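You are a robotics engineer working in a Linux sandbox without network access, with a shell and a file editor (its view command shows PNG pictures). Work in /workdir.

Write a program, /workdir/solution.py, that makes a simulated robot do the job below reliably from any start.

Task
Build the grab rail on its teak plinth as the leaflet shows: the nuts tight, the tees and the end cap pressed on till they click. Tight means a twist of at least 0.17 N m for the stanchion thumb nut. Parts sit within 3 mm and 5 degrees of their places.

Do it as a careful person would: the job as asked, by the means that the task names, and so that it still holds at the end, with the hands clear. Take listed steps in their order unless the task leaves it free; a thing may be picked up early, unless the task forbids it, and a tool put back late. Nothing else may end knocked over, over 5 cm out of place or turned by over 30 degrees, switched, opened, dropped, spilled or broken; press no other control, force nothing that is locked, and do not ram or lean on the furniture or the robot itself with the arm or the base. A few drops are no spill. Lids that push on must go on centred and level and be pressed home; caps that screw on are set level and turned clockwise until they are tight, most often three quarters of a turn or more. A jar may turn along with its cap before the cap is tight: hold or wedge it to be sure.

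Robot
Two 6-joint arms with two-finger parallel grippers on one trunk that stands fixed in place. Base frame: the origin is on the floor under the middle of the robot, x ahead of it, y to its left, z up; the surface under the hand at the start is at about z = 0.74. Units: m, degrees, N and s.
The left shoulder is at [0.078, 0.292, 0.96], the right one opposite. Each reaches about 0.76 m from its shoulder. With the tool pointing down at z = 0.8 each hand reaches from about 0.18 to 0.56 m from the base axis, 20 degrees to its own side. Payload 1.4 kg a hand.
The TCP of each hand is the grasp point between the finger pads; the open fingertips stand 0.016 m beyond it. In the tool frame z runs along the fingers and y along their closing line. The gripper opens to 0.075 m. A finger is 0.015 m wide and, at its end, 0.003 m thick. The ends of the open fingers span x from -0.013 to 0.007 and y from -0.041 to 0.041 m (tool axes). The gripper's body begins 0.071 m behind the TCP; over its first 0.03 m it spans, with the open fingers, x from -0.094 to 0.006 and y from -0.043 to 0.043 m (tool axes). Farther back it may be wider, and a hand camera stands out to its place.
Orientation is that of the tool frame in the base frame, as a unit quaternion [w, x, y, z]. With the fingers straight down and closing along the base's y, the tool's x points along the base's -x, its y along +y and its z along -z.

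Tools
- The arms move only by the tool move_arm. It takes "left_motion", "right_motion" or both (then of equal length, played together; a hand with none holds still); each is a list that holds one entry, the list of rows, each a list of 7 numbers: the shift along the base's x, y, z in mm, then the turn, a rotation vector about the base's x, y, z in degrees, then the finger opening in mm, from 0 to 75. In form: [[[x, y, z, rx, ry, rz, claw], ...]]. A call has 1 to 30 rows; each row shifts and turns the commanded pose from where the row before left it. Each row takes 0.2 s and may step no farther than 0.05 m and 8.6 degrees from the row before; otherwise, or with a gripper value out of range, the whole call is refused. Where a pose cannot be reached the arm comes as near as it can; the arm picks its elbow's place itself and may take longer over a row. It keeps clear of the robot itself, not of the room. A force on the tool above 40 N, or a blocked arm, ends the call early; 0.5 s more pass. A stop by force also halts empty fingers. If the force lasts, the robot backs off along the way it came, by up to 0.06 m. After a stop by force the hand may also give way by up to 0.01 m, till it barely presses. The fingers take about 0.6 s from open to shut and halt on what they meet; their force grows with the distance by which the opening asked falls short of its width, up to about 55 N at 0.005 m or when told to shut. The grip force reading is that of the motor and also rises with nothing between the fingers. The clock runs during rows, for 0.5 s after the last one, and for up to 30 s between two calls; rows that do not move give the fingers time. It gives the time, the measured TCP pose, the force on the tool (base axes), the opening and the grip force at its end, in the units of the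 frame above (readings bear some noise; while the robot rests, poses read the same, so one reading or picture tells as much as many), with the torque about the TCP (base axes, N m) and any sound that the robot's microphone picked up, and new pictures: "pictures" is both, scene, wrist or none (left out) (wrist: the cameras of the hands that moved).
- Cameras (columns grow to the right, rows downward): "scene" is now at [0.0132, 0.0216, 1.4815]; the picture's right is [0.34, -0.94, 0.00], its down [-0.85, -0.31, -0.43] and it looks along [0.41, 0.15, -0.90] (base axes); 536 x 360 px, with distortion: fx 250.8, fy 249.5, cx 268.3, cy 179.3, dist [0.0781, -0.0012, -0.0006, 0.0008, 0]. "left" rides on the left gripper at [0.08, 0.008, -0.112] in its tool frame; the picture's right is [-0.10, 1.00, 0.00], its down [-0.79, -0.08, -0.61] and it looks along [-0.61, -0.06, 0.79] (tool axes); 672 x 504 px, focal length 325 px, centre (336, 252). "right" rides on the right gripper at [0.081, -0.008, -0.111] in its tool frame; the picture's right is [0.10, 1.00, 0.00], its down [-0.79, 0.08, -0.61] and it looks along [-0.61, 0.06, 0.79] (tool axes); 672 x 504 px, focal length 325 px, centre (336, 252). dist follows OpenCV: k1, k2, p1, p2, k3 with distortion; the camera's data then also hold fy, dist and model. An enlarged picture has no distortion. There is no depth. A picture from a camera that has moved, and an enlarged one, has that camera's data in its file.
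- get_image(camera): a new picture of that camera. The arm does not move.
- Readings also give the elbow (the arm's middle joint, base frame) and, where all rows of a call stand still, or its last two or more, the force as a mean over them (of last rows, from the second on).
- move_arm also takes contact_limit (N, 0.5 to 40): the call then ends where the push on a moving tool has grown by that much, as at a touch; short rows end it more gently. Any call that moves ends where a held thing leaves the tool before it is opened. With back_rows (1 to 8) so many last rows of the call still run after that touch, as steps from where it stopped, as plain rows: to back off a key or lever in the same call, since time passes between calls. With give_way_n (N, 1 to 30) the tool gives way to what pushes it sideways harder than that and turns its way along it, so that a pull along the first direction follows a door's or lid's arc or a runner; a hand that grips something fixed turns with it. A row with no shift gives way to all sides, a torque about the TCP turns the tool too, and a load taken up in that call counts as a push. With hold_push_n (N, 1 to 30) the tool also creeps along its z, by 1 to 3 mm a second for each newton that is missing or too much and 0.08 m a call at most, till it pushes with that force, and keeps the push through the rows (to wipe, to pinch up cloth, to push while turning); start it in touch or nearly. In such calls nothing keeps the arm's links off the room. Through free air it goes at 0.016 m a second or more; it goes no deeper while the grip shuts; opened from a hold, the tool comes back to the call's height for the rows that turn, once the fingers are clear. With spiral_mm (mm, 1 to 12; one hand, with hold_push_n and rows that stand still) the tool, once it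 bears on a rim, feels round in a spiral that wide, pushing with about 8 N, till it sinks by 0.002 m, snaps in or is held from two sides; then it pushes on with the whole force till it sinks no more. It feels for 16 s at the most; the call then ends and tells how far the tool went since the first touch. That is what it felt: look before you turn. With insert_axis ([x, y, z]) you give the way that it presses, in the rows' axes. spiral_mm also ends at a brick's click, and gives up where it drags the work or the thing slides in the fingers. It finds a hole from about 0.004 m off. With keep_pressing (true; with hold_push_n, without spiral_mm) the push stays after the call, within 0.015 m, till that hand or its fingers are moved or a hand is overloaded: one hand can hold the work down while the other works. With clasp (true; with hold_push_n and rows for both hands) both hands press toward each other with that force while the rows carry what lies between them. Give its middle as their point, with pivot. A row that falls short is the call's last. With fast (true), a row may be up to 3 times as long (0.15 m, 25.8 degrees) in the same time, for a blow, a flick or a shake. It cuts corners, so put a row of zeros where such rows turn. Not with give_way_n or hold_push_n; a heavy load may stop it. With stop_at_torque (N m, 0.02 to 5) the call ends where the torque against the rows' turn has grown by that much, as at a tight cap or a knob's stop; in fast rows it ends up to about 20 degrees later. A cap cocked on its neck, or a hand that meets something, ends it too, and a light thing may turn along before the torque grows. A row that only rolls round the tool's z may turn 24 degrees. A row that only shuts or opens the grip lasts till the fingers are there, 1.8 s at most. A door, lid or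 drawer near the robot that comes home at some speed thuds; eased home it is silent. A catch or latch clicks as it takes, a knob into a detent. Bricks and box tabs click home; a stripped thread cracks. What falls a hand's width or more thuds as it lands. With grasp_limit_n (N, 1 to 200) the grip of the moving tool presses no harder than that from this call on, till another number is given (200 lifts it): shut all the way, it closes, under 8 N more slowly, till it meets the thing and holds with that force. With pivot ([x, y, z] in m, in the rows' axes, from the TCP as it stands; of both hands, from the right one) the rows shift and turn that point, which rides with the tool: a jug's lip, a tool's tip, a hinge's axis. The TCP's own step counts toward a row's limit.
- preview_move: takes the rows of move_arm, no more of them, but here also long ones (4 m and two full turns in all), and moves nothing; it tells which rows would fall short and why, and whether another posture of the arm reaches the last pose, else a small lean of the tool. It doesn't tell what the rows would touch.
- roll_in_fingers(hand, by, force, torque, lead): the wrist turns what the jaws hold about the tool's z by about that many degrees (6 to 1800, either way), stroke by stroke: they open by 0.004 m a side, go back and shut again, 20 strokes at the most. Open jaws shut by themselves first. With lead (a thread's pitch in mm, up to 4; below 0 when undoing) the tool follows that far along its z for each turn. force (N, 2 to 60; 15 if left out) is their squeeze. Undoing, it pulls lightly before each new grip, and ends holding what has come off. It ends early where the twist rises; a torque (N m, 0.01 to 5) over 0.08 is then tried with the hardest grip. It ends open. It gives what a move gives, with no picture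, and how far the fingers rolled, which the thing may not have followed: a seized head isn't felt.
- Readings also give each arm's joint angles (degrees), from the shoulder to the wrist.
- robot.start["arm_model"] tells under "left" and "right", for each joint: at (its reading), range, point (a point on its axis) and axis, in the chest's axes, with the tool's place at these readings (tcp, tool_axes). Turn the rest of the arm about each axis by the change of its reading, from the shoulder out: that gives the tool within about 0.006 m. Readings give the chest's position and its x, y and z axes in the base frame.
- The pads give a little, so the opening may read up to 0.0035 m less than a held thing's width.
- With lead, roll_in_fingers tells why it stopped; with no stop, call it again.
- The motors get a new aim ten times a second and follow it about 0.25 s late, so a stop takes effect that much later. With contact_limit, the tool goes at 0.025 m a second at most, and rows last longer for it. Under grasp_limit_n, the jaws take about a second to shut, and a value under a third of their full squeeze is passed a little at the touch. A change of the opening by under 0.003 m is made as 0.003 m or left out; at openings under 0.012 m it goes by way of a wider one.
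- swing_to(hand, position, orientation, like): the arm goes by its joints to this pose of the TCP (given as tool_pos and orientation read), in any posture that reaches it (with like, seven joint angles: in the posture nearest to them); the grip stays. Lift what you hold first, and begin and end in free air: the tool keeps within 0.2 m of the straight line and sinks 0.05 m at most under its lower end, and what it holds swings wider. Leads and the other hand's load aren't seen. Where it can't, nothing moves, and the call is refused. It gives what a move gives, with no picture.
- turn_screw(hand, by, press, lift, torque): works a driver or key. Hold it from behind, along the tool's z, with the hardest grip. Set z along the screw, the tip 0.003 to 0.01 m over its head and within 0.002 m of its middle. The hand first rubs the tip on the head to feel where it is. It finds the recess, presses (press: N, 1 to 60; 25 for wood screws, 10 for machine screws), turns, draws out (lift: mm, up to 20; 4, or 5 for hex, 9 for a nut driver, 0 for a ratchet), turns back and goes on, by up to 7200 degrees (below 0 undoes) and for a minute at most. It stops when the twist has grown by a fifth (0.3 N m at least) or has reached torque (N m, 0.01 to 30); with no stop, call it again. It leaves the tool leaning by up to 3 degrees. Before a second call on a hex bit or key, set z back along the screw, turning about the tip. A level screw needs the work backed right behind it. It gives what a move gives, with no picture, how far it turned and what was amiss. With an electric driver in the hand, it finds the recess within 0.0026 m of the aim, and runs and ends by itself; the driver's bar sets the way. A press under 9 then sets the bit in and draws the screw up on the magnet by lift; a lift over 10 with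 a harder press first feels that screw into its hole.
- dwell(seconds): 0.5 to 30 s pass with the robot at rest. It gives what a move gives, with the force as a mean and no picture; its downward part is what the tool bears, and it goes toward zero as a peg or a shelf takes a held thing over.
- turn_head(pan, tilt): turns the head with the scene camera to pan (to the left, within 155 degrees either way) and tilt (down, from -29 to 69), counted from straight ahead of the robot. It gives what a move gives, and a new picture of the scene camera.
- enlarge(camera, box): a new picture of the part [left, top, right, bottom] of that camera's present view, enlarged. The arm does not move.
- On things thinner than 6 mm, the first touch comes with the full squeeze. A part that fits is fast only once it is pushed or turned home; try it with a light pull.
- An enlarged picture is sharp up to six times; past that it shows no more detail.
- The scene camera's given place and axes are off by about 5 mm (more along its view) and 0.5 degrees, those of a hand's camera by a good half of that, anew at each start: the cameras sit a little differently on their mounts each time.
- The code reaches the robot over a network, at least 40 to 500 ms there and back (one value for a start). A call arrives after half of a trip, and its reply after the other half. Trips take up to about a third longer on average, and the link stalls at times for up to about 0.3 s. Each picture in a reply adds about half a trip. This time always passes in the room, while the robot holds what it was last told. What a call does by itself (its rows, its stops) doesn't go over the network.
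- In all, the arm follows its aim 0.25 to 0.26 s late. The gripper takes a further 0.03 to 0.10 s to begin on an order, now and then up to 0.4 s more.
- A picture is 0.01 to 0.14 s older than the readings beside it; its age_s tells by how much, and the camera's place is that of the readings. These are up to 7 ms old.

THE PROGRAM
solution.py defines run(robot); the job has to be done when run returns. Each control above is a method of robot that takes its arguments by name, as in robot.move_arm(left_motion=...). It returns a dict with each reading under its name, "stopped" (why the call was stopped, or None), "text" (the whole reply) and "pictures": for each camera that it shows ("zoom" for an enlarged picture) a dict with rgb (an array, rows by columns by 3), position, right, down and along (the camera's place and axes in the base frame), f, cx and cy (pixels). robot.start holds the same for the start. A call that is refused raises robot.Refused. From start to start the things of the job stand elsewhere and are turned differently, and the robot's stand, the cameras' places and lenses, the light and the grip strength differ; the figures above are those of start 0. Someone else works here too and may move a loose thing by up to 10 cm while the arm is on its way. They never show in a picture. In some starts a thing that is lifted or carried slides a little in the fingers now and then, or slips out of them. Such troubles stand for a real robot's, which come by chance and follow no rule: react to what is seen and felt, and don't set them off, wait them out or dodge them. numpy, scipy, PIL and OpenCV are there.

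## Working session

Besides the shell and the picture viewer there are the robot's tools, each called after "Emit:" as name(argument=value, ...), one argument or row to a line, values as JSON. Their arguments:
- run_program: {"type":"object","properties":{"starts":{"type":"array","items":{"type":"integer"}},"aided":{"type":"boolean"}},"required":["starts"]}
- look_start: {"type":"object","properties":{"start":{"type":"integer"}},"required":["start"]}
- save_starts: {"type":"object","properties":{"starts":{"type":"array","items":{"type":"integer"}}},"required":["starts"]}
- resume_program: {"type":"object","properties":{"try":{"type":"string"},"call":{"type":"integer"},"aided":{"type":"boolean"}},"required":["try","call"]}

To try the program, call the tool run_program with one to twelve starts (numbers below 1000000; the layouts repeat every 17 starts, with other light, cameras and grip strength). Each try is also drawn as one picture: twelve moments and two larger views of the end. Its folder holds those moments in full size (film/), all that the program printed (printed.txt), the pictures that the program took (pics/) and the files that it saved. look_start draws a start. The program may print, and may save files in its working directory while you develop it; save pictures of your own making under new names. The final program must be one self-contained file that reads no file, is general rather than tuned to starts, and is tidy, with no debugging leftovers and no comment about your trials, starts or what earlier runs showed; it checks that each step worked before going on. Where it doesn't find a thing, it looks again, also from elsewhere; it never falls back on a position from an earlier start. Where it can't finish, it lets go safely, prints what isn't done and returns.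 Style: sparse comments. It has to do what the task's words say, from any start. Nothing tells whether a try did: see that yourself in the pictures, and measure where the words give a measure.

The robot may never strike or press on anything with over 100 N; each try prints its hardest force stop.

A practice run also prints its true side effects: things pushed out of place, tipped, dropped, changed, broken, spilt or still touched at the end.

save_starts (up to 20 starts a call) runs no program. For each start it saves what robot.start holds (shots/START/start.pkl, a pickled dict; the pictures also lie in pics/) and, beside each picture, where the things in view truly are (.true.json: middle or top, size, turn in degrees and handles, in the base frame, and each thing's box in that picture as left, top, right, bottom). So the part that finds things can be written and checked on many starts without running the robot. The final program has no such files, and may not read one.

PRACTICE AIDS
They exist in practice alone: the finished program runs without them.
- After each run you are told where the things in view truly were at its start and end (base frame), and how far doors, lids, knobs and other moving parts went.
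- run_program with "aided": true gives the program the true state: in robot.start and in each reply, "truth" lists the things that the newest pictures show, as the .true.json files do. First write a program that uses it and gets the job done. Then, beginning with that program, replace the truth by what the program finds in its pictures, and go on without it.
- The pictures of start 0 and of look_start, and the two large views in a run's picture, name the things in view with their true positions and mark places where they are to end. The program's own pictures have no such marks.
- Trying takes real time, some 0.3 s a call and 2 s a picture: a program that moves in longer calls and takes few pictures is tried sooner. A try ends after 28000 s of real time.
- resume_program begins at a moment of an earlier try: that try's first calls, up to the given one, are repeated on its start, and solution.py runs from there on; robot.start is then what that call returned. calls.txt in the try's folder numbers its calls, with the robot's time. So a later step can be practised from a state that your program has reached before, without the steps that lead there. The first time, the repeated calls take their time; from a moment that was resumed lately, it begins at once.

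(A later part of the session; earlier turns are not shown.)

```bash
cd /workdir && cat src/g_hands.py
```

```text
# ---------------------------------------------------------------- moving things

PARK = np.array([0, -55, 138, 8, 90, 0]) * DEG


class Move:
    """An arm and a grasp that take a thing to a place."""

    def __init__(self, arm, grasp, place):
        self.arm, self.grasp, self.place = arm, grasp, place


def awkward(q):
    """The cost of a wrist that is wound far round, and of an arm that is folded so that its elbow stands out."""
    return (q[..., 5] / 3) ** 2 + (np.maximum(q[..., 2] - 135 * DEG, 0) / (20 * DEG)) ** 2


def drawn_back(T, distance):
    return T @ shift(z=-distance)


class Hands(Body):
    def __init__(self, robot):
        super().__init__(robot)
        self.world = World(self.arms)
        self.sight = Sight(self, self.world)

    def other(self, arm):
        return self.right if arm is self.left else self.left

    def wake(self):
        """Folds both arms out of the scene camera's view; a hand that stands out to the side is lifted in over the stair rail."""
        for arm in self.arms:
            high = np.array([0, -35, 80, 0, 90, 0]) * DEG
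            over = [arm.q + np.array([0, -18, 0, -25, 0, 0]) * DEG, np.r_[arm.q[0], high[1:]], high] if arm.q[0] < -10 * DEG else []
            self.follow(arm, over + [PARK])
            self.regain_step(arm)

    def travel(self, arm, q):
        if not arm.in_step:
            self.regain_step(arm)
        self.follow(arm, self.world.route(arm, q), rest=1)

    def park(self, arm, fold=0):
        q = PARK + np.array([0, 0, 0, fold, 0, 0]) * DEG
        if np.abs(arm.q - q).max() > 3 * DEG and not arm.busy:
            self.travel(arm, q)

    def lines(self, goals, length):
        """Joint paths on which the tools go straight, by at most that many mm a row."""
        moves = {arm: gap(arm.tool(), T) for arm, T in goals.items()}
        count = max(math.ceil(max(norm(d[:3]) / (length * MM), norm(d[3:]) / (5 * DEG), 1)) for d in moves.values())
        paths = {arm: arm.solve(np.array([moved(arm.tool(), d * k / count) for k in range(1, count + 1)])) for arm, d in moves.items()}
        for arm, path in paths.items():
            if arm.room(path).min() < 0.5:
                raise Failed(f'the {arm.name} arm cannot reach')
        return paths

    def glide(self, arm, T, length=15):
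        self.play({arm: arm.lead(self.lines({arm: T}, length)[arm])})

    def run_up(self, arm, T, way, again=False):
        """Comes to a pose along a way, with each joint on the side of its play on which going on will keep it.

        Done again, it makes up for the lag that the joints have shown so far."""
        q, behind = arm.solve(np.array([T, shift(*(-8 * MM * way)) @ T]))
        if arm.room(np.array([q, behind])).min() < 0.5:
            raise Failed(f'the {arm.name} arm cannot reach')
        if self.world.clearance(arm, q, None, [(shape, B, 0) for shape, B, _ in self.world.obstacles(arm)], most=0)[0] < -3 * MM:
            raise Failed(f'no room for the {arm.name} hand')
        if not again:
            arm.sides, arm.lag, arm.run_ups = np.where(np.abs(q - behind) > 0.02 * DEG, np.sign(q - behind), 1), np.zeros(6), 0
        run = arm.sides * np.maximum(np.abs(q - behind), 0.6 * DEG)
        aim, back = arm.aims(q, arm.sides) + arm.lag, arm.aims(q - run, -arm.sides) + arm.lag
        first = np.linspace(arm.aim, back, 2 + int(norm(gap(arm.tool(), T)[:3]) / (12 * MM)))[1:]
        self.play({arm: np.vstack([first, back, aim - np.outer([0.9, 0.65, 0.4, 0.2, 0.07, 0], run)])})
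        arm.motion, arm.run_ups = arm.sides.copy(), arm.run_ups + 1
        arm.lag = arm.lag + (q - arm.middle()) / (arm.run_ups + 0.4)
        lag_log(arm, 0)
        note('   run', arm.run_ups, gap(T, arm.tool())[:3] / MM, np.round((q - arm.middle()) * arm.sides / DEG * 100))

    def advance(self, arm, T, length=4):
        """Goes on after a run-up."""
        path, start = self.lines({arm: T}, length)[arm], arm.middle()
        path = np.vstack([path[:-1], (np.vstack([start, path])[-2] + 2 * path[-1]) / 3, path[-1]])
        aims = arm.aims(path, np.sign(path[-1] - start)) + arm.lag
        self.play({arm: np.where(np.abs(path[-1] - start) > 0.3 * DEG, aims, arm.aim + path - start)})

    def strain(self, arm, T, force):
        """The aims at which the arm's soft joints press with a force, and without a twist, where the tool stands at T."""
        q = arm.solve(T)
        give = arm.jacobian(q, T[:3, 3])[:3].T @ force / STIFFNESS
        return arm.aims(q, np.clip(give / DEAD_BAND, -1, 1)) + give

    def set_claw(self, arm, opening, squeeze=200):
        arm.claw = opening
        self.play({arm: arm.aim[None]}, grasp_limit_n=squeeze)

    def rise(self, arm, height, along=EZ):
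        """Lifts the hand, tipping it where the wrist has no more room."""
        q = arm.solve(shift(*(height * along)) @ arm.tool())
        if arm.room(q) > 1:
            self.glide(arm, shift(*(height * along)) @ arm.tool(), 12)
        elif not np.isnan(q).any():
            self.follow(arm, [np.clip(q, arm.limits[0] + 2 * DEG, arm.limits[1] - 2 * DEG)], length=12)
        else:
            self.follow(arm, [arm.middle() - np.array([0, height / 0.6, 0, 0, 0, 0])], length=12)

    def take_view(self, arm, views, obstacles):
        """Goes to the cheapest of the views (cost, target, tool orientation, height in the picture, distance) that it can."""
        for _, target, R, height, distance in sorted(views, key=lambda view: view[0]):
            sight = arm.mount[:3, :3] @ np.array([0, -height, 1]) / math.hypot(height, 1)
            T = shift(*(target - R[:3, :3] @ (arm.mount[:3, 3] + distance * sight))) @ R
            q = arm.solve(T)
            if T[2, 3] > TABLE + 0.11 and arm.room(q) > 7 and self.world.clearance(arm, q, arm.claw, obstacles)[0] > 22 * MM:
                self.travel(arm, q)
                return True
        return False

    def calibrate(self, arm):
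        """Looks at the plinth from several sides to learn where the arm truly is."""
        world, side = self.world, 1 if arm is self.left else -1
        self.park(self.other(arm))
        for swing, pitch, lean in ((0, 5, 0), (60, 5, 0), (25, 30, -20), (-60, 5, 0), (-10, 15, 25)):
            target = apply(world.plinth.pose, (0, side * 30 * MM, PLINTH_TOP * MM))
            bearing = heading(target - arm.points[0])
            views = [(2 * (1 - ease) + abs(tip) / 20 + abs(distance - 0.25) * 10, target,
                      turn(EZ, bearing + side * swing * ease) @ turn(EX, side * lean * ease) @ pointing(EY, pitch + tip), 0.38, distance)
                     for ease, tip, distance in itertools.product((1, 0.7, 0.4, 0), (0, -12, 12, -24, 24), (0.25, 0.22, 0.28))]
            if self.take_view(arm, views, world.obstacles(arm)):
                view = self.look(arm)
                self.sight.fingers(arm, view)
                self.sight.plinth(arm, view, 35 * MM)
        if self.sight.calibrator.views[arm] < 3:
            raise Failed(f'the {arm.name} hand does not find the plinth')

    def moves(self, thing, start, places, arms, lift=30 * MM * EZ, lean=70, margins=(5.5, 3.5, 2), accept=None):
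        """The best move of a thing from a pose to one of the places (pose, cost), where the tool may lean so far; or None."""
        found = grasps(thing.kind, start)
        if not found or not places:
            return None
        tools, costs = np.array([grasp.tool for grasp in found]), np.array([grasp.cost for grasp in found])
        above = np.array([drawn_back(grasp.tool, grasp.over + 14 * MM) for grasp in found])
        ends = np.array([T for T, _ in places])[:, None] @ tools
        upright = ends[..., 2, 2] < -math.cos(lean * DEG)
        up, options, poses = shift(z=4 * MM), [], {}
        for arm in (arm for arm in arms if not arm.busy):
            taking = arm.solve(np.stack([up @ start @ tools, start @ above, shift(z=22 * MM) @ start @ tools], -3))
            usable = np.flatnonzero((arm.room(taking).min(-1) > 2) & upright.any(0))
            if len(usable):
                T = ends[:, usable]
                giving = arm.solve(np.stack([up @ T, drawn_back(T, 30 * MM), shift(*lift) @ T], -3))
                room = arm.room(giving).min(-1) * upright[:, usable]
                cost = (costs[usable] + np.array([c for _, c in places])[:, None] + (10 / np.maximum(room, 1)) ** 1.5
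                        + (8 / arm.room(taking[usable]).min(-1)) ** 1.5 + awkward(giving[..., 0, :]) + awkward(taking[usable, 0]))
                options += [(cost[p, g], arm, usable[g], p, taking[usable[g]], giving[p, g]) for p, g in zip(*np.nonzero(room > 4))]
                poses[arm] = self.world.obstacles(arm, [thing], alone=not self.other(arm).busy)
        options.sort(key=lambda option: option[0])
        known, accepted = {}, {}

        def clearance(arm, q, opening):
            key = arm, np.round(q[0] / (0.7 * DEG)).tobytes()
            if key not in known:
                known[key] = self.world.clearance(arm, q, opening, poses[arm], most=8 * MM).min()
            return known[key]

        for margin in margins:
            for _, arm, g, p, taking, giving in options:
                grasp = found[g]
                if clearance(arm, taking, grasp.opening) < margin * MM:
                    continue
                if clearance(arm, giving, grasp.width + 8) < min(margin, 4) * MM:
                    continue
                if accept and p not in accepted:
                    accepted[p] = accept(settled(thing.kind, places[p][0]))
                if accepted.get(p, True):
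                    return Move(arm, grasp, places[p][0])
        return None

    def approach(self, arm, thing, grasp):
        """Brings the open hand over a thing and measures it; False if it is not where it was thought to be."""
        self.park(self.other(arm))
        obstacles = self.world.obstacles(arm)
        T = thing.pose @ grasp.tool
        arm.claw = max(grasp.opening, 50)
        views = [arm.solve(drawn_back(T, grasp.over + distance * MM)) for distance in (58, 43, 28, 14)]
        views = [q for q in views if arm.room(q) > 2]
        if not views:
            raise Failed(f'no place from which to look at the {thing.name}')
        self.travel(arm, views[int(np.argmax(self.world.clearance(arm, views, arm.claw, obstacles, most=20 * MM)))])
        before = thing.pose
        if not self.sight.loose(self.look(arm), thing, 22 * MM, 180 if thing.name == 'tee' else 20):
            raise Missing(f'the {thing.name} is not where it was')
        change = gap(before @ grasp.tool, thing.pose @ grasp.tool)
        return norm(change[:3]) < 6 * MM and norm(change[3:]) < 6 * DEG

    def pick(self, arm, thing, grasp):
        """Pinches a thing that the hand has approached, and lifts it a little."""
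        arm.claw = grasp.opening
        T, over = thing.pose @ grasp.tool, grasp.over
        self.run_up(arm, drawn_back(T, over), T[:3, 2])
        for _ in range(3):
            if not self.sight.loose(self.look(arm), thing, 6 * MM, 5):
                raise Missing(f'the {thing.name} is not where it was')
            T = thing.pose @ grasp.tool
            miss = norm(gap(arm.tool(), drawn_back(T, over))[:3])
            if miss > 2 * MM:
                self.run_up(arm, drawn_back(T, over), T[:3, 2], again=True)
            if miss < 5 * MM:
                break
        self.advance(arm, T, 5)
        note('pick', thing.name, gap(T, arm.tool())[:3] / MM, arm.force, arm.q / DEG)
        if norm(gap(arm.tool(), T)[:3]) > 2 * MM:
            self.run_up(arm, T, T[:3, 2], again=True)
            note('pick again', gap(T, arm.tool())[:3] / MM, arm.force)
        if norm(gap(arm.tool(), T)[:3]) > 4 * MM:
            raise Failed(f'the fingers do not get round the {thing.name}')
        self.set_claw(arm, 0, thing.kind.squeeze)
        if abs(arm.width + 1 - grasp.width) > 4:
            raise Missing(f'the fingers did not close on the {thing.name}')
        grip = inv(arm.tool()) @ thing.pose
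        pinch = inv(grasp.tool)
        grip[1, 3] = pinch[1, 3]
        arm.load, arm.weight, arm.way_out = thing, thing.kind.weight, EZ
        thing.grip, thing.seat, thing.share = grip, None, 0.8
        self.rise(arm, 22 * MM)
        self.check_load(arm)

    def check_load(self, arm):
        if not self.holds(arm):
            raise Missing(f'the {arm.load.name} has left the fingers')

    def holds(self, arm):
        return arm.load is not None and arm.width > arm.load.kind.pinches[0][2] - 6

    def release(self, arm, extra=9):
        thing, tool = arm.load, arm.tool()
        thing.pose, arm.load = tool @ thing.grip, None
        self.set_claw(arm, min(75, arm.width + extra + 1))

    def measure(self, arm, load=True, eye=None):
        """Sees the plinth, and the thing in the hand, in one picture of that hand or of the eye."""
        eye = eye or arm
        view = self.look(eye)
        if not self.sight.plinth(eye, view, learn=eye is arm):
            raise Missing('the plinth is not where it was')
        see = self.sight.held if eye is arm else self.sight.watched
        if arm.load and not (self.holds(arm) and (not load or see(arm, view))):
            raise Missing(f'the {arm.load.name} is not in the fingers as it should be')
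        return view

    def tool_for(self, arm, seat, offset=(0, 0, 0)):
        """The tool pose that puts its load at a seat on the plinth, shifted by an offset in mm."""
        return self.world.plinth.pose @ shift(*np.multiply(offset, MM)) @ seat @ inv(arm.load.grip)

    def line_up(self, arm, seat, way, distance, points, eye=None, within=1.0 * MM):
        """Brings the held thing to a distance (mm) from its seat, back along a way, with its points in line with their places."""
        for attempt in range(4):
            self.run_up(arm, self.tool_for(arm, seat, way * distance), -self.world.plinth.pose[:3, :3] @ way, attempt > 0)
            self.measure(arm, eye=eye)
            error = apply(inv(self.world.plinth.pose) @ arm.load.pose, points) - apply(seat, points)
            note('line_up', attempt, error.ravel() / MM, gap(inv(self.world.plinth.pose) @ arm.load.pose, seat)[3:] / DEG)
            if np.linalg.norm(error - np.outer(error @ way, way), axis=1).max() < within * (1 + attempt / 3):
                break

    def height_over(self, arm, seat, way=EZ):
        self.world.settle()
        return ((inv(self.world.plinth.pose) @ arm.load.pose)[:3, 3] - seat[:3, 3]) @ way / MM

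    def wiggle(self, arm, T, way, radius, pivot=None, push=0.0):
        """Moves the tool round a pose in a spiral, pushing against a way with so many N; about a pivot, the radius is an angle."""
        u = np.cross(way, EX if abs(way[0]) < 0.7 else EZ)
        s = np.linspace(0, 1, 26)
        ring = radius * np.sqrt(s) * np.exp(1j * 2 * math.pi * 3.2 * np.sqrt(s))
        offsets = [z.real * u + z.imag * np.cross(way, u) for z in (*ring, ring[-1] / 2, 0j)]
        moves = [shift(*offset) if pivot is None else pose(pivot, rot(offset)) @ pose(-pivot) for offset in offsets]
        give = arm.jacobian(arm.q, T[:3, 3])[:3].T @ way * -push / STIFFNESS
        self.play({arm: arm.lead(arm.solve(np.array(moves) @ T)) + give})
```

```bash
cd /workdir && cat src/h_work.py src/j_job.py
```

```text
# ---------------------------------------------------------------- fetching and placing

class Work(Hands):
    def survey(self):
        """Looks over the table with both arms folded away; if things are missing, again with the hands held otherwise."""
        world = self.world
        for fold, pan in ((0, 0), (-45, 8)):
            for arm in self.arms:
                self.park(arm, fold)
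            found = Survey(*scene_views(self.robot, pan, TILES), world)
            note('survey', [(thing.name, *(thing.middle / MM).round().astype(int).tolist()) for thing in found.things if thing.seat is None], found.corner / MM)
            plinth, mounted = found.things[0], world.mounted()
            if not world.things or norm((plinth.middle - world.plinth.middle)[:2]) > 14 * MM:
                self.sight.calibrator.forget_place(plinth.pose, 6 if world.things else 3, 1)
            else:
                plinth = world.plinth
            world.things = ([plinth] + mounted + [arm.load for arm in self.arms if arm.load]
                            + [thing for thing in found.things[1:] if thing.seat is None])
            world.corner, world.clutter = found.corner, found.clutter
            if all(len(world.all(name)) == looks[0] for name, looks in LOOKS.items()):
                break

    def attempt(self, step, *what, tries=6):
        """Does a step; after trouble, frees the hands, looks round and does it anew."""
        for done in range(tries):
            try:
                if done:
                    self.recover()
                return step(*what)
            except Exception as trouble:
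                note_trouble(self, step, trouble)
                if done == tries - 1:
                    raise

    def recover(self):
        free = [arm for arm in self.arms if not arm.busy]
        for arm in free:
            if not arm.in_step:
                self.regain_step(arm)
            if not self.holds(arm):
                arm.load = None
                self.set_claw(arm, min(75, max(arm.claw, arm.width + 10)))
            if arm.tool()[2, 3] < TABLE + 0.17:
                self.rise(arm, 42 * MM, arm.way_out if arm.load else -arm.tool()[:3, 2])
                arm.way_out = EZ
        if not self.right.busy:
            self.survey()
        for arm in free:
            if arm.load:
                self.put_away(arm)

    def spots(self, thing, toward):
        """Free places, on the table or the plinth, at which a thing may be put down: (pose, cost)."""
        world, reach = self.world, thing.shape.radius
        grid = [(x, y, TABLE) for x in np.arange(0.27, 0.6, 0.025) for y in world.corner[1] - np.arange(0.04, 0.8, 0.025)
                if min(x - world.corner[0], world.corner[1] - y) > reach + 15 * MM]
        points = np.vstack([grid, apply(world.plinth.pose, box((-20, 0, 20), (-20, 0, 20), (PLINTH_TOP,)))])
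        free = np.full(len(points), np.inf)
        for shape, T, _ in world.obstacles(self.left, [thing], alone=True):
            for height in (4 * MM, 20 * MM):
                distance = np.min([solid.distance(apply(inv(T), points + height * EZ)) for solid in shape.solids[:1 if shape is PLINTH else None]], 0)
                free = np.minimum(free, np.where((points[:, 2] > TABLE) & (shape is PLINTH), np.inf, distance))
        cost = (np.linalg.norm(points - thing.middle, axis=1) + np.linalg.norm(points - toward, axis=1)) / 0.2 + 0.04 / np.maximum(free - reach, MM)
        chosen = []
        for k in np.argsort(cost):
            if free[k] > reach + 12 * MM and all(norm(points[k] - points[i]) > 45 * MM for i in chosen):
                chosen.append(k)
        return [(points[k], cost[k]) for k in chosen[:16]]

    def put_down_places(self, thing, spots, rests):
        places = []
        for (point, cost), (rest, _) in itertools.product(spots, rests):
            middle = apply(rest, thing.shape.middle) * (1, 1, 0)
            # A tee that is set on the rim of its foot rights itself.
            tips = [(shift(side * 14.8 * MM) @ turn(EY, side * 12) @ shift(-side * 14.8 * MM), 2.0) for side in SIDES if rest[2, 3] > 30 * MM]
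            places += [(shift(*point) @ turn(EZ, a) @ tip @ shift(*-middle) @ rest, cost + more)
                       for a in range(0, 360, 60 if thing.kind.round else 20) for tip, more in [(FLAT, 0), *tips]]
        return places

    def plan(self, thing, final, toward):
        """The next move toward the one that final(pose) gives, and whether it is that one itself."""
        move = final(thing.pose)
        if move:
            return move, True
        spots = self.spots(thing, toward)

        def relay(start, accept, rests):
            for first in range(0, len(spots), 4):
                move = self.moves(thing, start, self.put_down_places(thing, spots[first:first + 4], rests), self.arms, accept=accept)
                if move:
                    return move

        ready = thing.kind.rests[-1:]
        move = relay(thing.pose, final, ready) or relay(thing.pose, lambda T: relay(T, final, ready), [resting(thing.kind, thing.pose)])
        if not move:
            raise Failed(f'no way to take the {thing.name} to its place')
        return move, False

    def fetch(self, thing, final, toward, take=True):
        """Takes a thing into the hand as final(pose) asks, or only readies it: it is put elsewhere where one grasp will not do."""
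        for _ in range(4):
            for _ in range(3):
                move, direct = self.plan(thing, final, toward)
                if direct and not take:
                    return move
                if self.approach(move.arm, thing, move.grasp):
                    break
            self.pick(move.arm, thing, move.grasp)
            if direct:
                return move
            self.put_down(move.arm, move.place)
        raise Failed(f'the {thing.name} could not be taken up as it has to be')

    def put_down(self, arm, place):
        thing = arm.load
        self.travel(arm, arm.solve(shift(z=22 * MM) @ place @ inv(thing.grip)))
        self.check_load(arm)
        T = place @ inv(thing.grip)
        self.run_up(arm, shift(z=6 * MM) @ T, -EZ)
        self.advance(arm, shift(z=-2 * MM) @ T, 2)
        self.release(arm)
        thing.pose = settled(thing.kind, pose((*thing.pose[:2, 3], place[2, 3]), place[:3, :3]))
        self.withdraw(arm)

    def put_away(self, arm):
        """Lays down what a hand holds, in whatever way it may sit in the fingers."""
        thing = arm.load
        self.sight.held(arm, self.look(arm))
        obstacles = self.world.obstacles(arm)
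        places = self.put_down_places(thing, self.spots(thing, thing.middle), thing.kind.rests)
        tools = np.array([T @ inv(thing.grip) for T, _ in places])
        q = arm.solve(np.stack([shift(z=4 * MM) @ tools, shift(z=25 * MM) @ tools], 1))
        for k in np.argsort([cost for _, cost in places] + 6 * tools[:, 2, 2] + 20 / np.maximum(arm.room(q).min(-1), 1)):
            if arm.room(q[k]).min() > 3 and self.world.clearance(arm, q[k], arm.width + 10, obstacles).min() > 2 * MM:
                self.travel(arm, q[k, 1])
                try:
                    self.play({arm: arm.lead(self.lines({arm: shift(z=-6 * MM) @ tools[k]}, 3)[arm])}, contact_limit=6)
                except Stopped:
                    pass
                self.release(arm)
                self.regain_step(arm)
                self.withdraw(arm)
                return self.survey()
        raise Failed(f'no place to lay the {thing.name} down')

    def withdraw(self, arm, distance=40 * MM):
        self.rise(arm, distance, -arm.tool()[:3, 2])

    def bring(self, name, seats, way, distance, lean, arms=None, take=True):
        """Fetches the handiest loose thing of a sort and holds it some way (mm) off one of the seats; gives the arm and that seat."""
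        world = self.world
        loose = [thing for thing in world.all(name) if thing.seat is None]
        if not loose:
            raise Missing(f'no {name} is to be seen')
        side = np.sign(seats[0][1, 3])
        thing = max(loose, key=lambda thing: side * thing.middle[1])

        def final(start):
            places = [(world.plinth.pose @ seat, 0) for seat in seats]
            return self.moves(thing, start, places, arms or self.arms, world.plinth.pose[:3, :3] @ way * distance * MM, lean)

        move = self.fetch(thing, final, (world.plinth.pose @ seats[0])[:3, 3], take)
        seat = min(seats, key=lambda T: norm(gap(world.plinth.pose @ T, move.place)))
        if take:
            self.travel(move.arm, move.arm.solve(self.tool_for(move.arm, seat, way * distance)))
            move.arm.way_out = world.plinth.pose[:3, :3] @ way
        return move.arm, seat

    def enter(self, arm, seat, way, drop, depth, points):
        """Brings the held thing onto what it meets that far (mm) from its seat, and makes sure that it has gone on by depth."""
        self.measure(arm)
        for _ in range(5):
            self.line_up(arm, seat, way, drop + 4, points)
            self.advance(arm, self.tool_for(arm, seat, way * (drop - depth - 2)), 2.5)
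            self.measure(arm, load=False)
            note('ENTRY', arm.load.name, drop, '%.1f' % self.height_over(arm, seat, way), arm.force)
            if self.height_over(arm, seat, way) < drop - 0.7 * depth:
                return
            self.wiggle(arm, self.tool_for(arm, seat, way * (drop - depth)), way, 4.5 * MM)
            self.sight.calibrator.loosen(2, 1)
            self.measure(arm, load=False)
            note('WIGGLE', '%.1f' % self.height_over(arm, seat, way), arm.force)
            if self.height_over(arm, seat, way) < drop - 0.5 * depth:
                return
            self.rise(arm, 14 * MM, way)
            self.measure(arm)
        raise Failed(f'the {arm.load.name} does not go on')

    def press(self, poses, forces):
        """Pushes each hand, where it stands at its pose, with a growing share of its force (N) till something clicks."""
        self.heard, last = '', {arm: arm.aim for arm in poses}
        try:
            for share in np.linspace(0.25, 1, 7):
                self.play({arm: np.linspace(arm.aim, self.strain(arm, T, share * forces[arm]), 5)[[1, 2, 3, 4, 4]] for arm, T in poses.items()})
                note('press', '%.2f' % share, [(arm.force, gap(T, arm.tool()) / UNITS) for arm, T in poses.items()], self.heard)
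                if 'snap' in self.heard or 'click' in self.heard:
                    return True
            return False
        finally:
            self.play({arm: np.linspace(arm.aim, last[arm], 8)[1:] for arm in poses})

    def let_go(self, arm, seat):
        thing = arm.load
        self.release(arm)
        thing.seat = seat
        self.sight.calibrator.loosen(2, 1)
        self.withdraw(arm)

    def leave(self, arm, seat, heights=(0,)):
        """Lets go of a thing at its seat, draws back and measures how it sits."""
        thing = arm.load
        self.let_go(arm, seat)
        for _ in range(3):
            T = self.sight.seated(self.measure(arm), thing, [(0, 0, z) for z in heights])
            note('LEFT', thing.name, T is not None and gap(seat, T) / UNITS)
            if T is not None:
                return
            self.rise(arm, 20 * MM)
        thing.seat = None
        raise Missing(f'the {thing.name} is not at its place')


# ---------------------------------------------------------------- the steps of the leaflet

STUDS = box((50, -50), (0,), (0,))
NUT_START = 41.0


def turns(seat, axis, angles):
    return [seat @ turn(axis, angle) for angle in angles]


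class Stanchions(Work):
    def at_seat(self, name, seat):
        for thing in self.world.all(name):
            if thing.seat is not None and norm((thing.seat - seat)[:2, 3]) < 10 * MM:
                return thing

    def make_room(self):
        """Slides the plinth away from the robot if the hands could not turn the near nuts."""
        world = self.world
        T = world.plinth.pose
        if apply(T, box((-50,), (-100, 100), (0,)))[:, 0].min() > 0.238:
            return
        rest = world.one('rest')
        farthest = apply(rest.pose, REST.points)[:, 0].min() - PLINTH.high[0] + 40 * MM
        goal = pose((min(0.308, farthest), T[1, 3], TABLE))
        self.drag([goal, shift(-10 * MM) @ goal])
        self.survey()

    def drag(self, goals):
        """Takes the plinth by its far studs and slides it through these poses."""
        world, grips = self.world, {}
        for arm, side in zip(self.arms, SIDES):
            obstacles = world.obstacles(arm, [world.plinth])
            options = []
            for yaw, pitch in itertools.product(range(-30, 46, 15), (-10, 0, 10)):
                grip = shift(50 * MM, side * 100 * MM, 36 * MM) @ turn(EZ, -side * yaw) @ pointing(EY, pitch) @ shift(0, 0, -8 * MM)
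                q = arm.solve(np.array([shift(z=z) @ T @ grip for T in (world.plinth.pose, *goals) for z in (0, 40 * MM)]))
                if arm.room(q).min() > 3:
                    room = world.clearance(arm, q[:2], 30, obstacles, most=15 * MM).min() / MM
                    options.append((room + min(arm.room(q).min(), 12) - abs(pitch) / 4 - abs(yaw) / 10, grip))
            if not options:
                raise Failed('the plinth is out of reach')
            grips[arm] = max(options, key=lambda option: option[0])[1]
            arm.claw = 30
            self.travel(arm, arm.solve(shift(z=40 * MM) @ world.plinth.pose @ grips[arm]))
            self.measure(arm)
            self.run_up(arm, shift(z=22 * MM) @ world.plinth.pose @ grips[arm], -EZ)
            self.advance(arm, world.plinth.pose @ grips[arm])
        for arm in self.arms:
            self.set_claw(arm, 0)
        note('studs', [arm.width for arm in self.arms])
        if min(arm.width for arm in self.arms) < 2:
            raise Missing('the fingers missed a stud')
        for goal in goals:
            lag = np.zeros((2, 3))
            for _ in range(3):
                paths = self.lines({arm: shift(*more) @ goal @ grips[arm] for arm, more in zip(self.arms, lag)}, 4)
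                self.play({arm: arm.lead(path) for arm, path in paths.items()})
                studs = np.array([arm.tool()[:3, 3] - (goal @ grips[arm])[:3, 3] for arm in self.arms]) * (1, 1, 0)
                note('drag', studs.ravel() / MM, [arm.force for arm in self.arms])
                if np.abs(studs[:, 0]).max() < 2.5 * MM:
                    break
                lag = np.clip(lag - studs * (1, 0, 0), -20 * MM, 20 * MM)
        self.play({arm: arm.q[None] for arm in self.arms})
        world.plinth.pose = goals[-1]
        self.sight.calibrator.forget_place(goals[-1], 8, 3)
        for arm in self.arms:
            self.set_claw(arm, 30)
            self.rise(arm, 45 * MM)
            self.measure(arm)

    def lay(self, name, side):
        """Puts a pad or a stanchion over a pair of studs."""
        height = PLINTH_TOP if name == 'pad' else PAD_TOP
        drop = STUD_TOP - height
        arm, seat = self.bring(name, turns(shift(0, side * 100 * MM, height * MM), EZ, (0, 180)), EZ, drop + 20, 21)
        self.enter(arm, seat, EZ, drop, 6, STUDS)
        self.advance(arm, self.tool_for(arm, seat, (0, 0, -2)), 3)
        self.leave(arm, seat)

    def set_nut(self, stud):
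        drop = STUD_TOP - NUT_START
        arm, seat = self.bring('nut', turns(shift(*stud[:2], NUT_START * MM), EZ, range(0, 360, 20)), EZ, drop + 20, 26)
        self.enter(arm, seat, EZ, drop, 5, np.zeros((1, 3)))
        self.leave(arm, seat, (0, 3))

    def fasten(self, stud):
        if not self.at_seat('nut', shift(*stud)):
            self.set_nut(stud)
        self.screw(stud)

    def set_tee(self, side):
        drop = POST_TOP + 35 - RAIL_HEIGHT
        arm, seat = self.bring('tee', turns(shift(0, side * 100 * MM, RAIL_HEIGHT * MM), EZ, (0, 180)), EZ, drop + 20, 12)
        self.enter(arm, seat, EZ, drop, 6, box((0,), (-20, 20), (-35,)))
        self.advance(arm, self.tool_for(arm, seat, (0, 0, 4)), 2.5)
        if not self.press({arm: self.tool_for(arm, seat, (0, 0, 2))}, {arm: -38 * EZ}):
            raise Failed('a tee does not click')
        self.leave(arm, seat, (0, 6))

    def nut_tool(self, nut, yaw, pitch):
        """The tool pose that pinches a nut on its stud, with the fingertips clear of the plate."""
        T = shift(*nut.seat[:3, 3]) @ shift(z=9 * MM) @ turn(EZ, yaw) @ pointing(EY, pitch) @ shift(MM, 0, -10 * MM)
        T[2, 3] += nut.seat[2, 3] + (6 - pitch / 10) * MM - apply(T, FINGERTIPS)[:, 2].min()
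        return self.world.plinth.pose @ T

    def stroke_window(self, nut):
        """The arm, its pitch and the first and last heading of the longest handy stroke."""
        yaws, options = np.arange(-180, 181, 3), []
        seat, nut.seat = nut.seat, shift(*nut.seat[:2, 3], PLATE_TOP * MM)
        for arm, pitch in itertools.product(self.arms, (-10, 0, 10, 20, 30)):
            tools = np.array([self.nut_tool(nut, yaw, pitch) for yaw in yaws])
            q = arm.solve(tools)
            good = (arm.room(q) > 3.5) & (arm.room(arm.solve(shift(z=32 * MM) @ tools)) > 1)
            if good.any():
                obstacles = self.world.obstacles(arm, [nut], alone=True)
                good[good] = self.world.clearance(arm, q[good], 31, obstacles, most=8 * MM) > 2 * MM
            for first, last in np.flatnonzero(np.diff(np.r_[0, good, 0])).reshape(-1, 2) - (0, 1):
                while last - first > 46:
                    first, last = (first + 1, last) if abs(q[first, 5]) > abs(q[last, 5]) else (first, last - 1)
                span = yaws[last] - yaws[first]
                stretch = max(0, 30 - arm.room(q[first:last + 1] * (1, 1, 1, 1, 1, 0)).min()) / 100
                options.append((span * (1 - abs(pitch) / 80 - stretch), span, arm, pitch, yaws[last], yaws[first]))
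        nut.seat = seat
        options = [option for option in options if option[1] > 24]
        if not options:
            raise Failed('no room to turn a nut')
        return max(options, key=lambda option: option[0])[2:]

    def screw(self, stud):
        """Runs a nut down its stud, stroke by stroke, till its twist rises."""
        nut = self.at_seat('nut', shift(*stud))
        arm, pitch, first, last = self.stroke_window(nut)
        note('window', arm.name, pitch, first, last)
        self.park(self.other(arm))
        arm.claw = 36
        self.travel(arm, arm.solve(shift(z=25 * MM) @ self.nut_tool(nut, first, pitch)))
        self.measure(arm)
        self.run_up(arm, shift(z=14 * MM) @ self.nut_tool(nut, first, pitch), -EZ)
        self.advance(arm, self.nut_tool(nut, first, pitch))
        trim, stops, turned_by = np.zeros(3), 0, (NUT_START - nut.seat[2, 3] / MM) * 360
        for stroke in itertools.count():
            yaws = np.linspace(first, last, math.ceil((first - last) / (13 if turned_by < 1900 else 7)) + 1)
            path = arm.solve(np.array([shift(*trim) @ self.nut_tool(nut, yaw, pitch) for yaw in yaws]))
            try:
                self.play({arm: np.c_[np.vstack([arm.aim, arm.lead(path[1:])]), [0] * len(yaws)]}, fast=True,
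                          grasp_limit_n=40 if turned_by < 2700 else 200, stop_at_torque=0.3)
                stops = 0
            except Stopped as stop:
                if 'torque' not in str(stop):
                    raise
                stops += 1
            if abs(arm.width - 24) > 4:
                raise Missing('the fingers did not close on the nut')
            yaw = heading((inv(self.world.plinth.pose) @ arm.tool())[:3, 1]) - 90
            turned_by += wrap(first - yaw - 90) + 90
            nut.seat = shift(*stud[:2], max(PLATE_TOP, NUT_START - turned_by / 360) * MM)
            note('stroke', stroke, '%.0f' % turned_by, 'tq %.2f' % arm.torque[2], 'w %.1f' % arm.width, stops, nut_truth(nut))
            if stops:
                self.set_claw(arm, 32)
                self.regain_step(arm)
                path = np.vstack([path[yaws > first - wrap(first - yaw - 90) - 91], arm.middle()])
            if stops >= (1 if turned_by > 1700 else 3) or turned_by > 3600:
                break
            self.play({arm: np.c_[np.vstack([arm.aim, arm.lead(path[-2::-1])]), [32] * len(path)]}, fast=True)
            trim += 0.4 * gap(arm.tool(), self.nut_tool(nut, first, pitch))[:3]
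            if stroke % 6 == 5:
                self.sight.plinth(arm, self.look(arm))
        self.set_claw(arm, 36)
        self.withdraw(arm)
        T = self.sight.seated(self.measure(arm), nut, [(0, 0, z) for z in (0, 3, 6)])
        note('nut seat', T is not None and T[:3, 3] / MM)
        if not stops or T is None or T[2, 3] > (PLATE_TOP + 3.5) * MM:
            nut.seat = shift(*stud[:2], NUT_START * MM)
            raise Failed('a nut is not tight')
```

```bash
cd /workdir && cat src/k_rail.py src/m_run.py; cat dev/full.py; cat dev/build.py; ls dev
```

```text
# The tube's place is given by the y (mm) of its head's shoulder on the plinth.
TUBE_LENGTH, TUBE_HOME, CAP_HOME, CAP_DEPTH = 260, 120, -123, 17
TUBE_AT_TEE, TUBE_IN_GRIP, TUBE_BEARS_GRIP, TUBE_THROUGH = (y + TUBE_LENGTH for y in (120, 60, -45, -100))


def on_rail(y):
    return shift(0, y * MM, RAIL_HEIGHT * MM)


class Rail(Stanchions):
    def tube_place(self):
        self.world.settle()
        return (inv(self.world.plinth.pose) @ self.world.one('tube').pose)[1, 3] / MM

    def tube_tool(self, y):
        """The pose of the left tool that holds the tube in the tees at that place, with its tip raised where that would droop."""
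        roll = (inv(self.world.plinth.pose) @ self.left.tool() @ self.left.load.grip)[:3, 0]
        tipped = on_rail(100) @ turn(EX, -1.2 * (TUBE_THROUGH < y < TUBE_BEARS_GRIP)) @ shift(y=(y - 100) * MM)
        return self.tool_for(self.left, tipped @ turn(EY, math.degrees(math.atan2(-roll[2], roll[0]))))

    def watch_tube(self, slant):
        """Measures the tube's tip and the left tee with the right hand, looking about so many degrees from above."""
        world, eye, views = self.world, self.right, []
        for swing, pitch, y, distance in itertools.product(range(0, 81, 20), range(-30, 41, 10), (130, 90), (0.19, 0.23, 0.27)):
            R = turn(EZ, swing) @ pointing(EY, pitch)
            sight = R[:3, :3] @ eye.mount[:3, :3] @ (0, -0.35, 0.94)
            cost = abs(math.degrees(math.atan2(sight[0], -sight[2])) - slant) / 10 + 3 * abs(sight[1]) + 15 * distance + (130 - y) / 50
            views.append((cost, (world.plinth.pose @ on_rail(y))[:3, 3], pose(R=world.plinth.pose[:3, :3]) @ R, 0.37, distance))
        eye.claw = 75
        if not self.take_view(eye, views, world.obstacles(eye)):
            raise Failed('no place from which to watch the tube')
        self.measure(self.left, eye=eye)

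    def start_tube(self):
        """Puts the tube's tip into the left tee, while the right hand watches."""
        arm, seat = self.bring('tube', turns(on_rail(TUBE_AT_TEE), EY, range(-40, 41, 10)), EY, 25, 35, [self.left])
        self.watch_tube(55)
        for _ in range(4):
            self.run_up(arm, self.tool_for(arm, seat, (0, 10, 0)), -self.world.plinth.pose[:3, 1])
            self.watch_tube(55)
            self.watch_tube(-5)
            self.line_up(arm, seat, EY, 6, box((0,), (-TUBE_LENGTH, 40 - TUBE_LENGTH), (0,)), self.right)
            if not self.shove(TUBE_AT_TEE - 8):
                self.wiggle(arm, self.tube_tool(TUBE_AT_TEE - 5), EY, 4.5 * MM)
            if self.shove(TUBE_AT_TEE - 12) and self.shove(TUBE_AT_TEE - 20) and self.shove(TUBE_AT_TEE - 28):
                return
            self.glide(arm, self.tube_tool(TUBE_AT_TEE + 20), 5)
        raise Failed('the tube does not go into the left tee')

    def shove(self, y):
        """Pushes the tube on to that place; tells whether it followed."""
        self.advance(self.left, self.tube_tool(y))
        note('shove', '%.0f %.1f' % (y, self.tube_place()), gap(self.tube_tool(y), self.left.tool()) / UNITS, self.left.force, self.right.force)
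        return self.tube_place() < y + 4.5

    def bring_grip(self, take=True):
        seats = [seat for end in turns(on_rail(0), EZ, (0, 180)) for seat in turns(end, EY, range(-40, 41, 10))]
        return self.bring('grip', seats, EZ, 55, 50, [self.right], take)

    def hold_grip(self):
        """Holds the leather grip between the tees."""
        arm, seat = self.bring_grip()
        ends = box((0,), (-76, 76), (0,))
        self.measure(arm)
        self.line_up(arm, seat, EZ, 37, ends, within=1.5 * MM)
        self.advance(arm, self.tool_for(arm, seat, (0, 0, 6)))
        self.measure(arm)
        for attempt in range(4):
            self.run_up(arm, self.tool_for(arm, seat), -EZ, True)
            self.measure(arm)
            error = apply(inv(self.world.plinth.pose) @ arm.load.pose, ends) - apply(seat, ends)
            note('grip', error.ravel() / MM, arm.force)
            if np.abs(error).max() < (1 + attempt / 3) * MM:
                return
        if np.abs(error).max() > 3 * MM:
            raise Failed('the grip does not go between the tees')

    def stroke_end(self, tool, width, start):
        """How far the tube can be pushed from a place by a tool that has that pose in the tube's frame."""
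        arm, world, tube = self.left, self.world, self.world.all('tube')
        places = np.r_[np.arange(start, TUBE_HOME, -8), TUBE_HOME]
        q = arm.solve(np.array([world.plinth.pose @ on_rail(y) @ tool for y in places]))
        good = arm.room(q) > 3
        for rows, alone in ((places > TUBE_THROUGH - 10, False), (places <= TUBE_THROUGH - 10, True)):
            if (rows & good).any():
                good[rows & good] = world.clearance(arm, q[rows & good], width, world.obstacles(arm, tube, alone), most=8 * MM) > 2.5 * MM
        return places[max(0, np.argmin(np.r_[good, False]) - 1)]

    def retake_tube(self):
        """Pinches the tube, which lies in the tees, where it can be pushed farthest; by its head if that gets it home."""
        arm, world, tube = self.left, self.world, self.world.one('tube')
        place, obstacles, options = self.tube_place(), world.obstacles(arm, [tube]), []
        for (y, width), side, pitch, roll in itertools.product(((9, 29), (12, 29), (-22, 22), (-45, 22), (-70, 22)), SIDES,
                                                               range(-45, 46, 15), range(-30, 31, 15)):
            tool = shift(y=y * MM) @ turn(EY, roll) @ turn(EZ, side * 90) @ pointing(EY, pitch) @ shift(MM, 0, (-3 if y < 10 else -8) * MM)
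            options.append(Grasp(tool, width, abs(pitch) / 30 + abs(roll) / 20 + (9 - y) / 5 * (y < 9) + (y > 9)))
        best, farthest = None, place - 15 if place > TUBE_HOME + 15 else math.inf
        for grasp in sorted(options, key=lambda grasp: grasp.cost):
            T = world.plinth.pose @ on_rail(place) @ grasp.tool
            q = arm.solve(np.array([T, drawn_back(T, 45 * MM)]))
            if arm.room(q).min() > 4 and world.clearance(arm, q, grasp.opening, obstacles, most=8 * MM).min() > 3 * MM:
                end = self.stroke_end(grasp.tool, grasp.width, place)
                if end < farthest - 10 or end == TUBE_HOME:
                    best, farthest = grasp, end
                if end == TUBE_HOME:
                    break
        if not best:
            raise Failed('no way to push the tube on')
        note('retake', best.tool[:3, 3] / MM, best.tool[:3, 2], best.tool[:3, 0], farthest)
        arm.claw = best.opening
        self.travel(arm, arm.solve(drawn_back(world.plinth.pose @ on_rail(place) @ best.tool, 45 * MM)))
        view = self.look(arm)
        self.sight.plinth(arm, view)
        if not self.sight.in_tees(view, tube):
            raise Missing('the tube is not where it was')
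        T = tube.pose @ best.tool
        self.run_up(arm, drawn_back(T, 25 * MM), T[:3, 2])
        self.run_up(arm, drawn_back(T, 25 * MM), T[:3, 2], again=True)
        self.advance(arm, T)
        self.set_claw(arm, 0)
        if abs(arm.width + 1 - best.width) > 4:
            raise Missing('the fingers did not close on the tube')
        arm.load, tube.grip, tube.seat = tube, inv(arm.tool()) @ tube.pose, None
        tube.grip[1, 3] = inv(best.tool)[1, 3]
        arm.lag, arm.weight, arm.busy = np.zeros(6), 0.0, True
        return farthest

    def leave_tube(self):
        """Lets go of the tube; while most of it is outside, it tips in the left tee."""
        tube, place = self.left.load, self.tube_place()
        self.advance(self.left, self.tube_tool(place))
        self.release(self.left)
        self.left.busy = False
        tube.seat = on_rail(100) @ turn(EX, -np.interp(place, (235, 275, 320), (0, 1.5, 4.5))) @ shift(y=(place - 100) * MM)
        self.withdraw(self.left)

    def feed(self, goal):
        """Pushes the tube on in short steps; where it meets a rim, the grip or the tube is waggled to lead its tip in."""
        snags, aim = 0, self.tube_place()
        while (place := self.tube_place()) > goal + 3:
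            hard = aim < place - 12
            aim = max(aim - 11, place - 20, goal - max(0, place - aim))
            self.shove(aim)
            if hard and self.tube_place() > place - 2:
                snags, aim = snags + 1, place - 4
                if snags > 4:
                    raise Failed('the tube does not go through')
                self.shove(aim)
                if self.right.load and place > TUBE_BEARS_GRIP:
                    self.wiggle(self.right, self.right.tool(), EY, 5 * MM)
                else:
                    tee = self.world.plinth.pose @ on_rail(100)
                    self.wiggle(self.left, self.tube_tool(place), tee[:3, 1], (2.5 + 0.6 * snags) * DEG, tee[:3, 3], 3 + snags / 2)

    def thread_tube(self):
        """Pushes the tube through the left tee, the grip and the right tee, till its head is home."""
        left, right = self.arms
        if self.world.one('tube').seat is None:
            self.bring_grip(take=False)
            self.start_tube()
            left.busy = True
            try:
                self.attempt(self.hold_grip, tries=3)
                self.feed(TUBE_IN_GRIP)
            except Exception:
                left.busy = False
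                raise
            right.busy = True
        while True:
            if left.load:
                tool = inv(self.world.plinth.pose @ on_rail(self.tube_place())) @ self.tube_tool(self.tube_place())
                end = self.stroke_end(tool, left.width, self.tube_place())
            else:
                end = self.retake_tube()
            self.feed(max(end, TUBE_BEARS_GRIP))
            if right.load and end <= TUBE_THROUGH:
                right.busy = False
                self.let_go(right, on_rail(0))
                self.park(right)
            self.feed(max(end, TUBE_HOME + 8))
            if end == TUBE_HOME:
                return self.seat_tube()
            self.leave_tube()

    def seat_tube(self):
        """Pushes on till the head stops at the left tee, and takes that for its place."""
        for y in (TUBE_HOME - 4, TUBE_HOME - 14):
            self.shove(y)
        error = self.tube_place() - TUBE_HOME
        if abs(error) > 8:
            raise Failed('the tube does not go home')
        self.left.load.grip = self.left.load.grip @ shift(y=-error * MM)
        self.shove(TUBE_HOME - 4)

    def back_tube(self):
        """Has the left hand hold the tube's head against the left tee."""
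        if not self.left.load:
            self.park(self.right)
            self.retake_tube()
            self.seat_tube()

    def set_cap(self):
        """Presses the cap on while the left hand backs the tube's head."""
        seats = turns(on_rail(CAP_HOME) @ turn(EX, 90), EZ, range(0, 360, 10))
        if not self.left.load:
            self.bring('cap', seats, -EY, CAP_DEPTH + 20, 62, [self.right], False)
        self.back_tube()
        arm, seat = self.bring('cap', seats, -EY, CAP_DEPTH + 20, 62, [self.right])
        self.enter(arm, seat, -EY, CAP_DEPTH, 6, np.zeros((1, 3)))
        self.advance(arm, self.tool_for(arm, seat, (0, -4, 0)), 2.5)
        way = self.world.plinth.pose[:3, 1]
        if not self.press({arm: self.tool_for(arm, seat, (0, -2, 0)), self.left: self.tube_tool(TUBE_HOME)}, {arm: 42 * way, self.left: -44 * way}):
            raise Failed('the cap does not click')
        self.let_go(arm, seat)

    def inspect(self):
        """A close view of the rail from the head, placed by the plinth."""
        self.park(self.right)
        region = apply(self.world.plinth.pose, box((-80, 80), (-160, 160), (0, 130)))
        view = scene_views(self.robot, 5, [region])[1][0]
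        if not self.sight.plinth(None, view, learn=False):
            raise Missing('the plinth is not where it was')
        return view

    def centre_grip(self):
        """Slides the grip along the tube to the middle between the tees."""
        world, arm, grip = self.world, self.right, self.world.one('grip')
        for tries in range(6):
            offset = self.sight.grip_offset(self.inspect())
            if offset is None:
                raise Missing('the grip is not to be seen between the tees')
            if abs(offset) < 0.7 + 0.15 * tries:
                return
            self.back_tube()
            move = self.moves(grip, grip.pose, [(grip.pose, 0)], [arm], lift=10 * MM * EZ)
            if not move:
                raise Failed('the grip is out of reach')
            arm.claw = move.grasp.opening
            self.travel(arm, arm.solve(drawn_back(grip.pose @ move.grasp.tool, 45 * MM)))
            self.measure(arm)
            T, way = grip.pose @ move.grasp.tool, -np.sign(offset) * world.plinth.pose[:3, 1]
            self.glide(arm, T, 8)
            for again in (False, True):
                self.run_up(arm, T, way, again)
            self.set_claw(arm, 0, grip.kind.squeeze)
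            goal = shift(*(abs(offset) * MM * way)) @ arm.tool()
            for _ in range(4):
                self.advance(arm, goal, 1)
                note('nudge', gap(arm.tool(), goal)[:3] / MM, arm.force)
                if gap(arm.tool(), goal)[:3] @ way < 0.4 * MM:
                    break
            self.set_claw(arm, move.grasp.opening)
            self.withdraw(arm)
        raise Failed('the grip does not stay in the middle')

    def finish(self):
        """Centres the grip, takes both hands away and looks at the result."""
        self.centre_grip()
        if self.left.load:
            self.leave_tube()
        self.park(self.left)
        view, tube = self.inspect(), self.world.one('tube')
        tube.seat = on_rail(TUBE_HOME)
        offset, cap = self.sight.grip_offset(view), self.sight.seated(view, self.world.one('cap'), box((0,), (0, 3, -3), (0,)) / MM)
        note('RESULT', offset, cap is not None and cap[:3, 3] / MM)
        if offset is None or abs(offset) > 1.6:
            raise Failed('the grip has slid off the middle')
        if cap is None or abs(cap[1, 3] / MM - CAP_HOME) > 2:
            self.back_tube()
            raise Failed('the tube and its cap are not home')

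    def recover(self):
        left = self.left
        if left.busy and not self.holds(left):
            self.world.one('tube').seat = on_rail(self.tube_place()) if self.tube_place() < TUBE_IN_GRIP + 8 else None
            left.busy = False
        if left.busy and self.tube_place() < TUBE_IN_GRIP + 8:
            if not left.in_step:
                self.regain_step(left)
            self.leave_tube()
        super().recover()


# ---------------------------------------------------------------- the whole job

class Job(Rail):
    def steps(self):
        sides = {1: 'left', -1: 'right'}
        return ([('finding the parts', self.begin), ('making room', self.make_room)]
                + [(f'the {sides[side]} {name}', self.lay, name, side) for name in ('pad', 'stanchion') for side in SIDES]
                + [(f'nut {k + 1}', self.fasten, stud) for k, stud in enumerate(box((50, -50), (100, -100), (0,))[[0, 2, 1, 3]])]
                + [(f'the {sides[side]} tee', self.set_tee, side) for side in SIDES]
                + [('the grip and the tube', self.thread_tube), ('the end cap', self.set_cap), ('centring the grip', self.finish)])

    def begin(self):
        if not self.world.things:
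            self.survey()
        for arm in self.arms:
            self.calibrate(arm)

    def give_up(self):
        """Lays down what the hands hold and takes them away."""
        for _ in range(3):
            try:
                if self.right.busy:
                    self.right.busy = False
                    self.let_go(self.right, on_rail(0))
                self.recover()
                for arm in self.arms:
                    self.park(arm)
                return
            except Exception as trouble:
                print('While letting go:', trouble)

    def build(self, first=0):
        steps = self.steps()
        for k, (name, *step) in enumerate(steps[first:], first):
            try:
                self.attempt(*step)
            except Exception as trouble:
                print(f'Stopped at {name}: {trouble}. Not done:', ', '.join(step[0] for step in steps[k:]))
                return self.give_up()
            checkpoint(self, k + 1)
        print('The grab rail is built.')


def run(robot):
    job = Job(robot)
    job.wake()
    job.build()
import glob,traceback
for _f in sorted(glob.glob('/workdir/src/*.py'))+['/workdir/dev/harness.py']: exec(compile(open(_f).read(),_f,'exec'))
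def run(robot):
    global SPY
    SPY=robot=Spy(robot); h=Job(robot)
    h.wake(); h.build()
    note('END',[(t['name'],t['centre'],t['yaw']) for t in robot.truth if t['name'] in NAMES])
# builds the final program: python3 dev/build.py [out]
import glob,re,sys,ast
src=''.join(open(f).read() for f in sorted(glob.glob('/workdir/src/*.py')))
lines=[l for l in src.split('\n') if not re.match(r'\s*(if [^:]+: )?(note|lag_log|checkpoint|note_trouble)\(',l)]
src='\n'.join(lines)
src=re.sub(r'except Exception as trouble:\n(\s+if done ==)',r'except Exception:\n\1',src)
ast.parse(src)
assert not re.search(r'\b(note|nut_truth|truth|checkpoint|SPY)\b',src)
open(sys.argv[1] if sys.argv[1:] else '/workdir/solution.py','w').write(src)
print(len(lines),'lines, longest',max(map(len,lines)))
an2.py
bl.py
build.py
cal.pkl
cal1.py
cal2.py
cal3.py
fing.py
fing2.py
fing3.py
full.py
geo1.py
geo2.py
harness.py
kin0.py
lay.py
mk.sh
mock.py
n.sh
off.py
p1.py
p2.py
p3.py
p4.py
p5.py
p6.py
p_survey.py
pic.sh
probe_base.py
rest.py
stair.py
sub.py
sv.py
t.sh
t_arm.py
t_arm2.py
t_ik.py
t_survey.py
util.py
v.py
win.py
win2.py
zo.py
zo2.py
```

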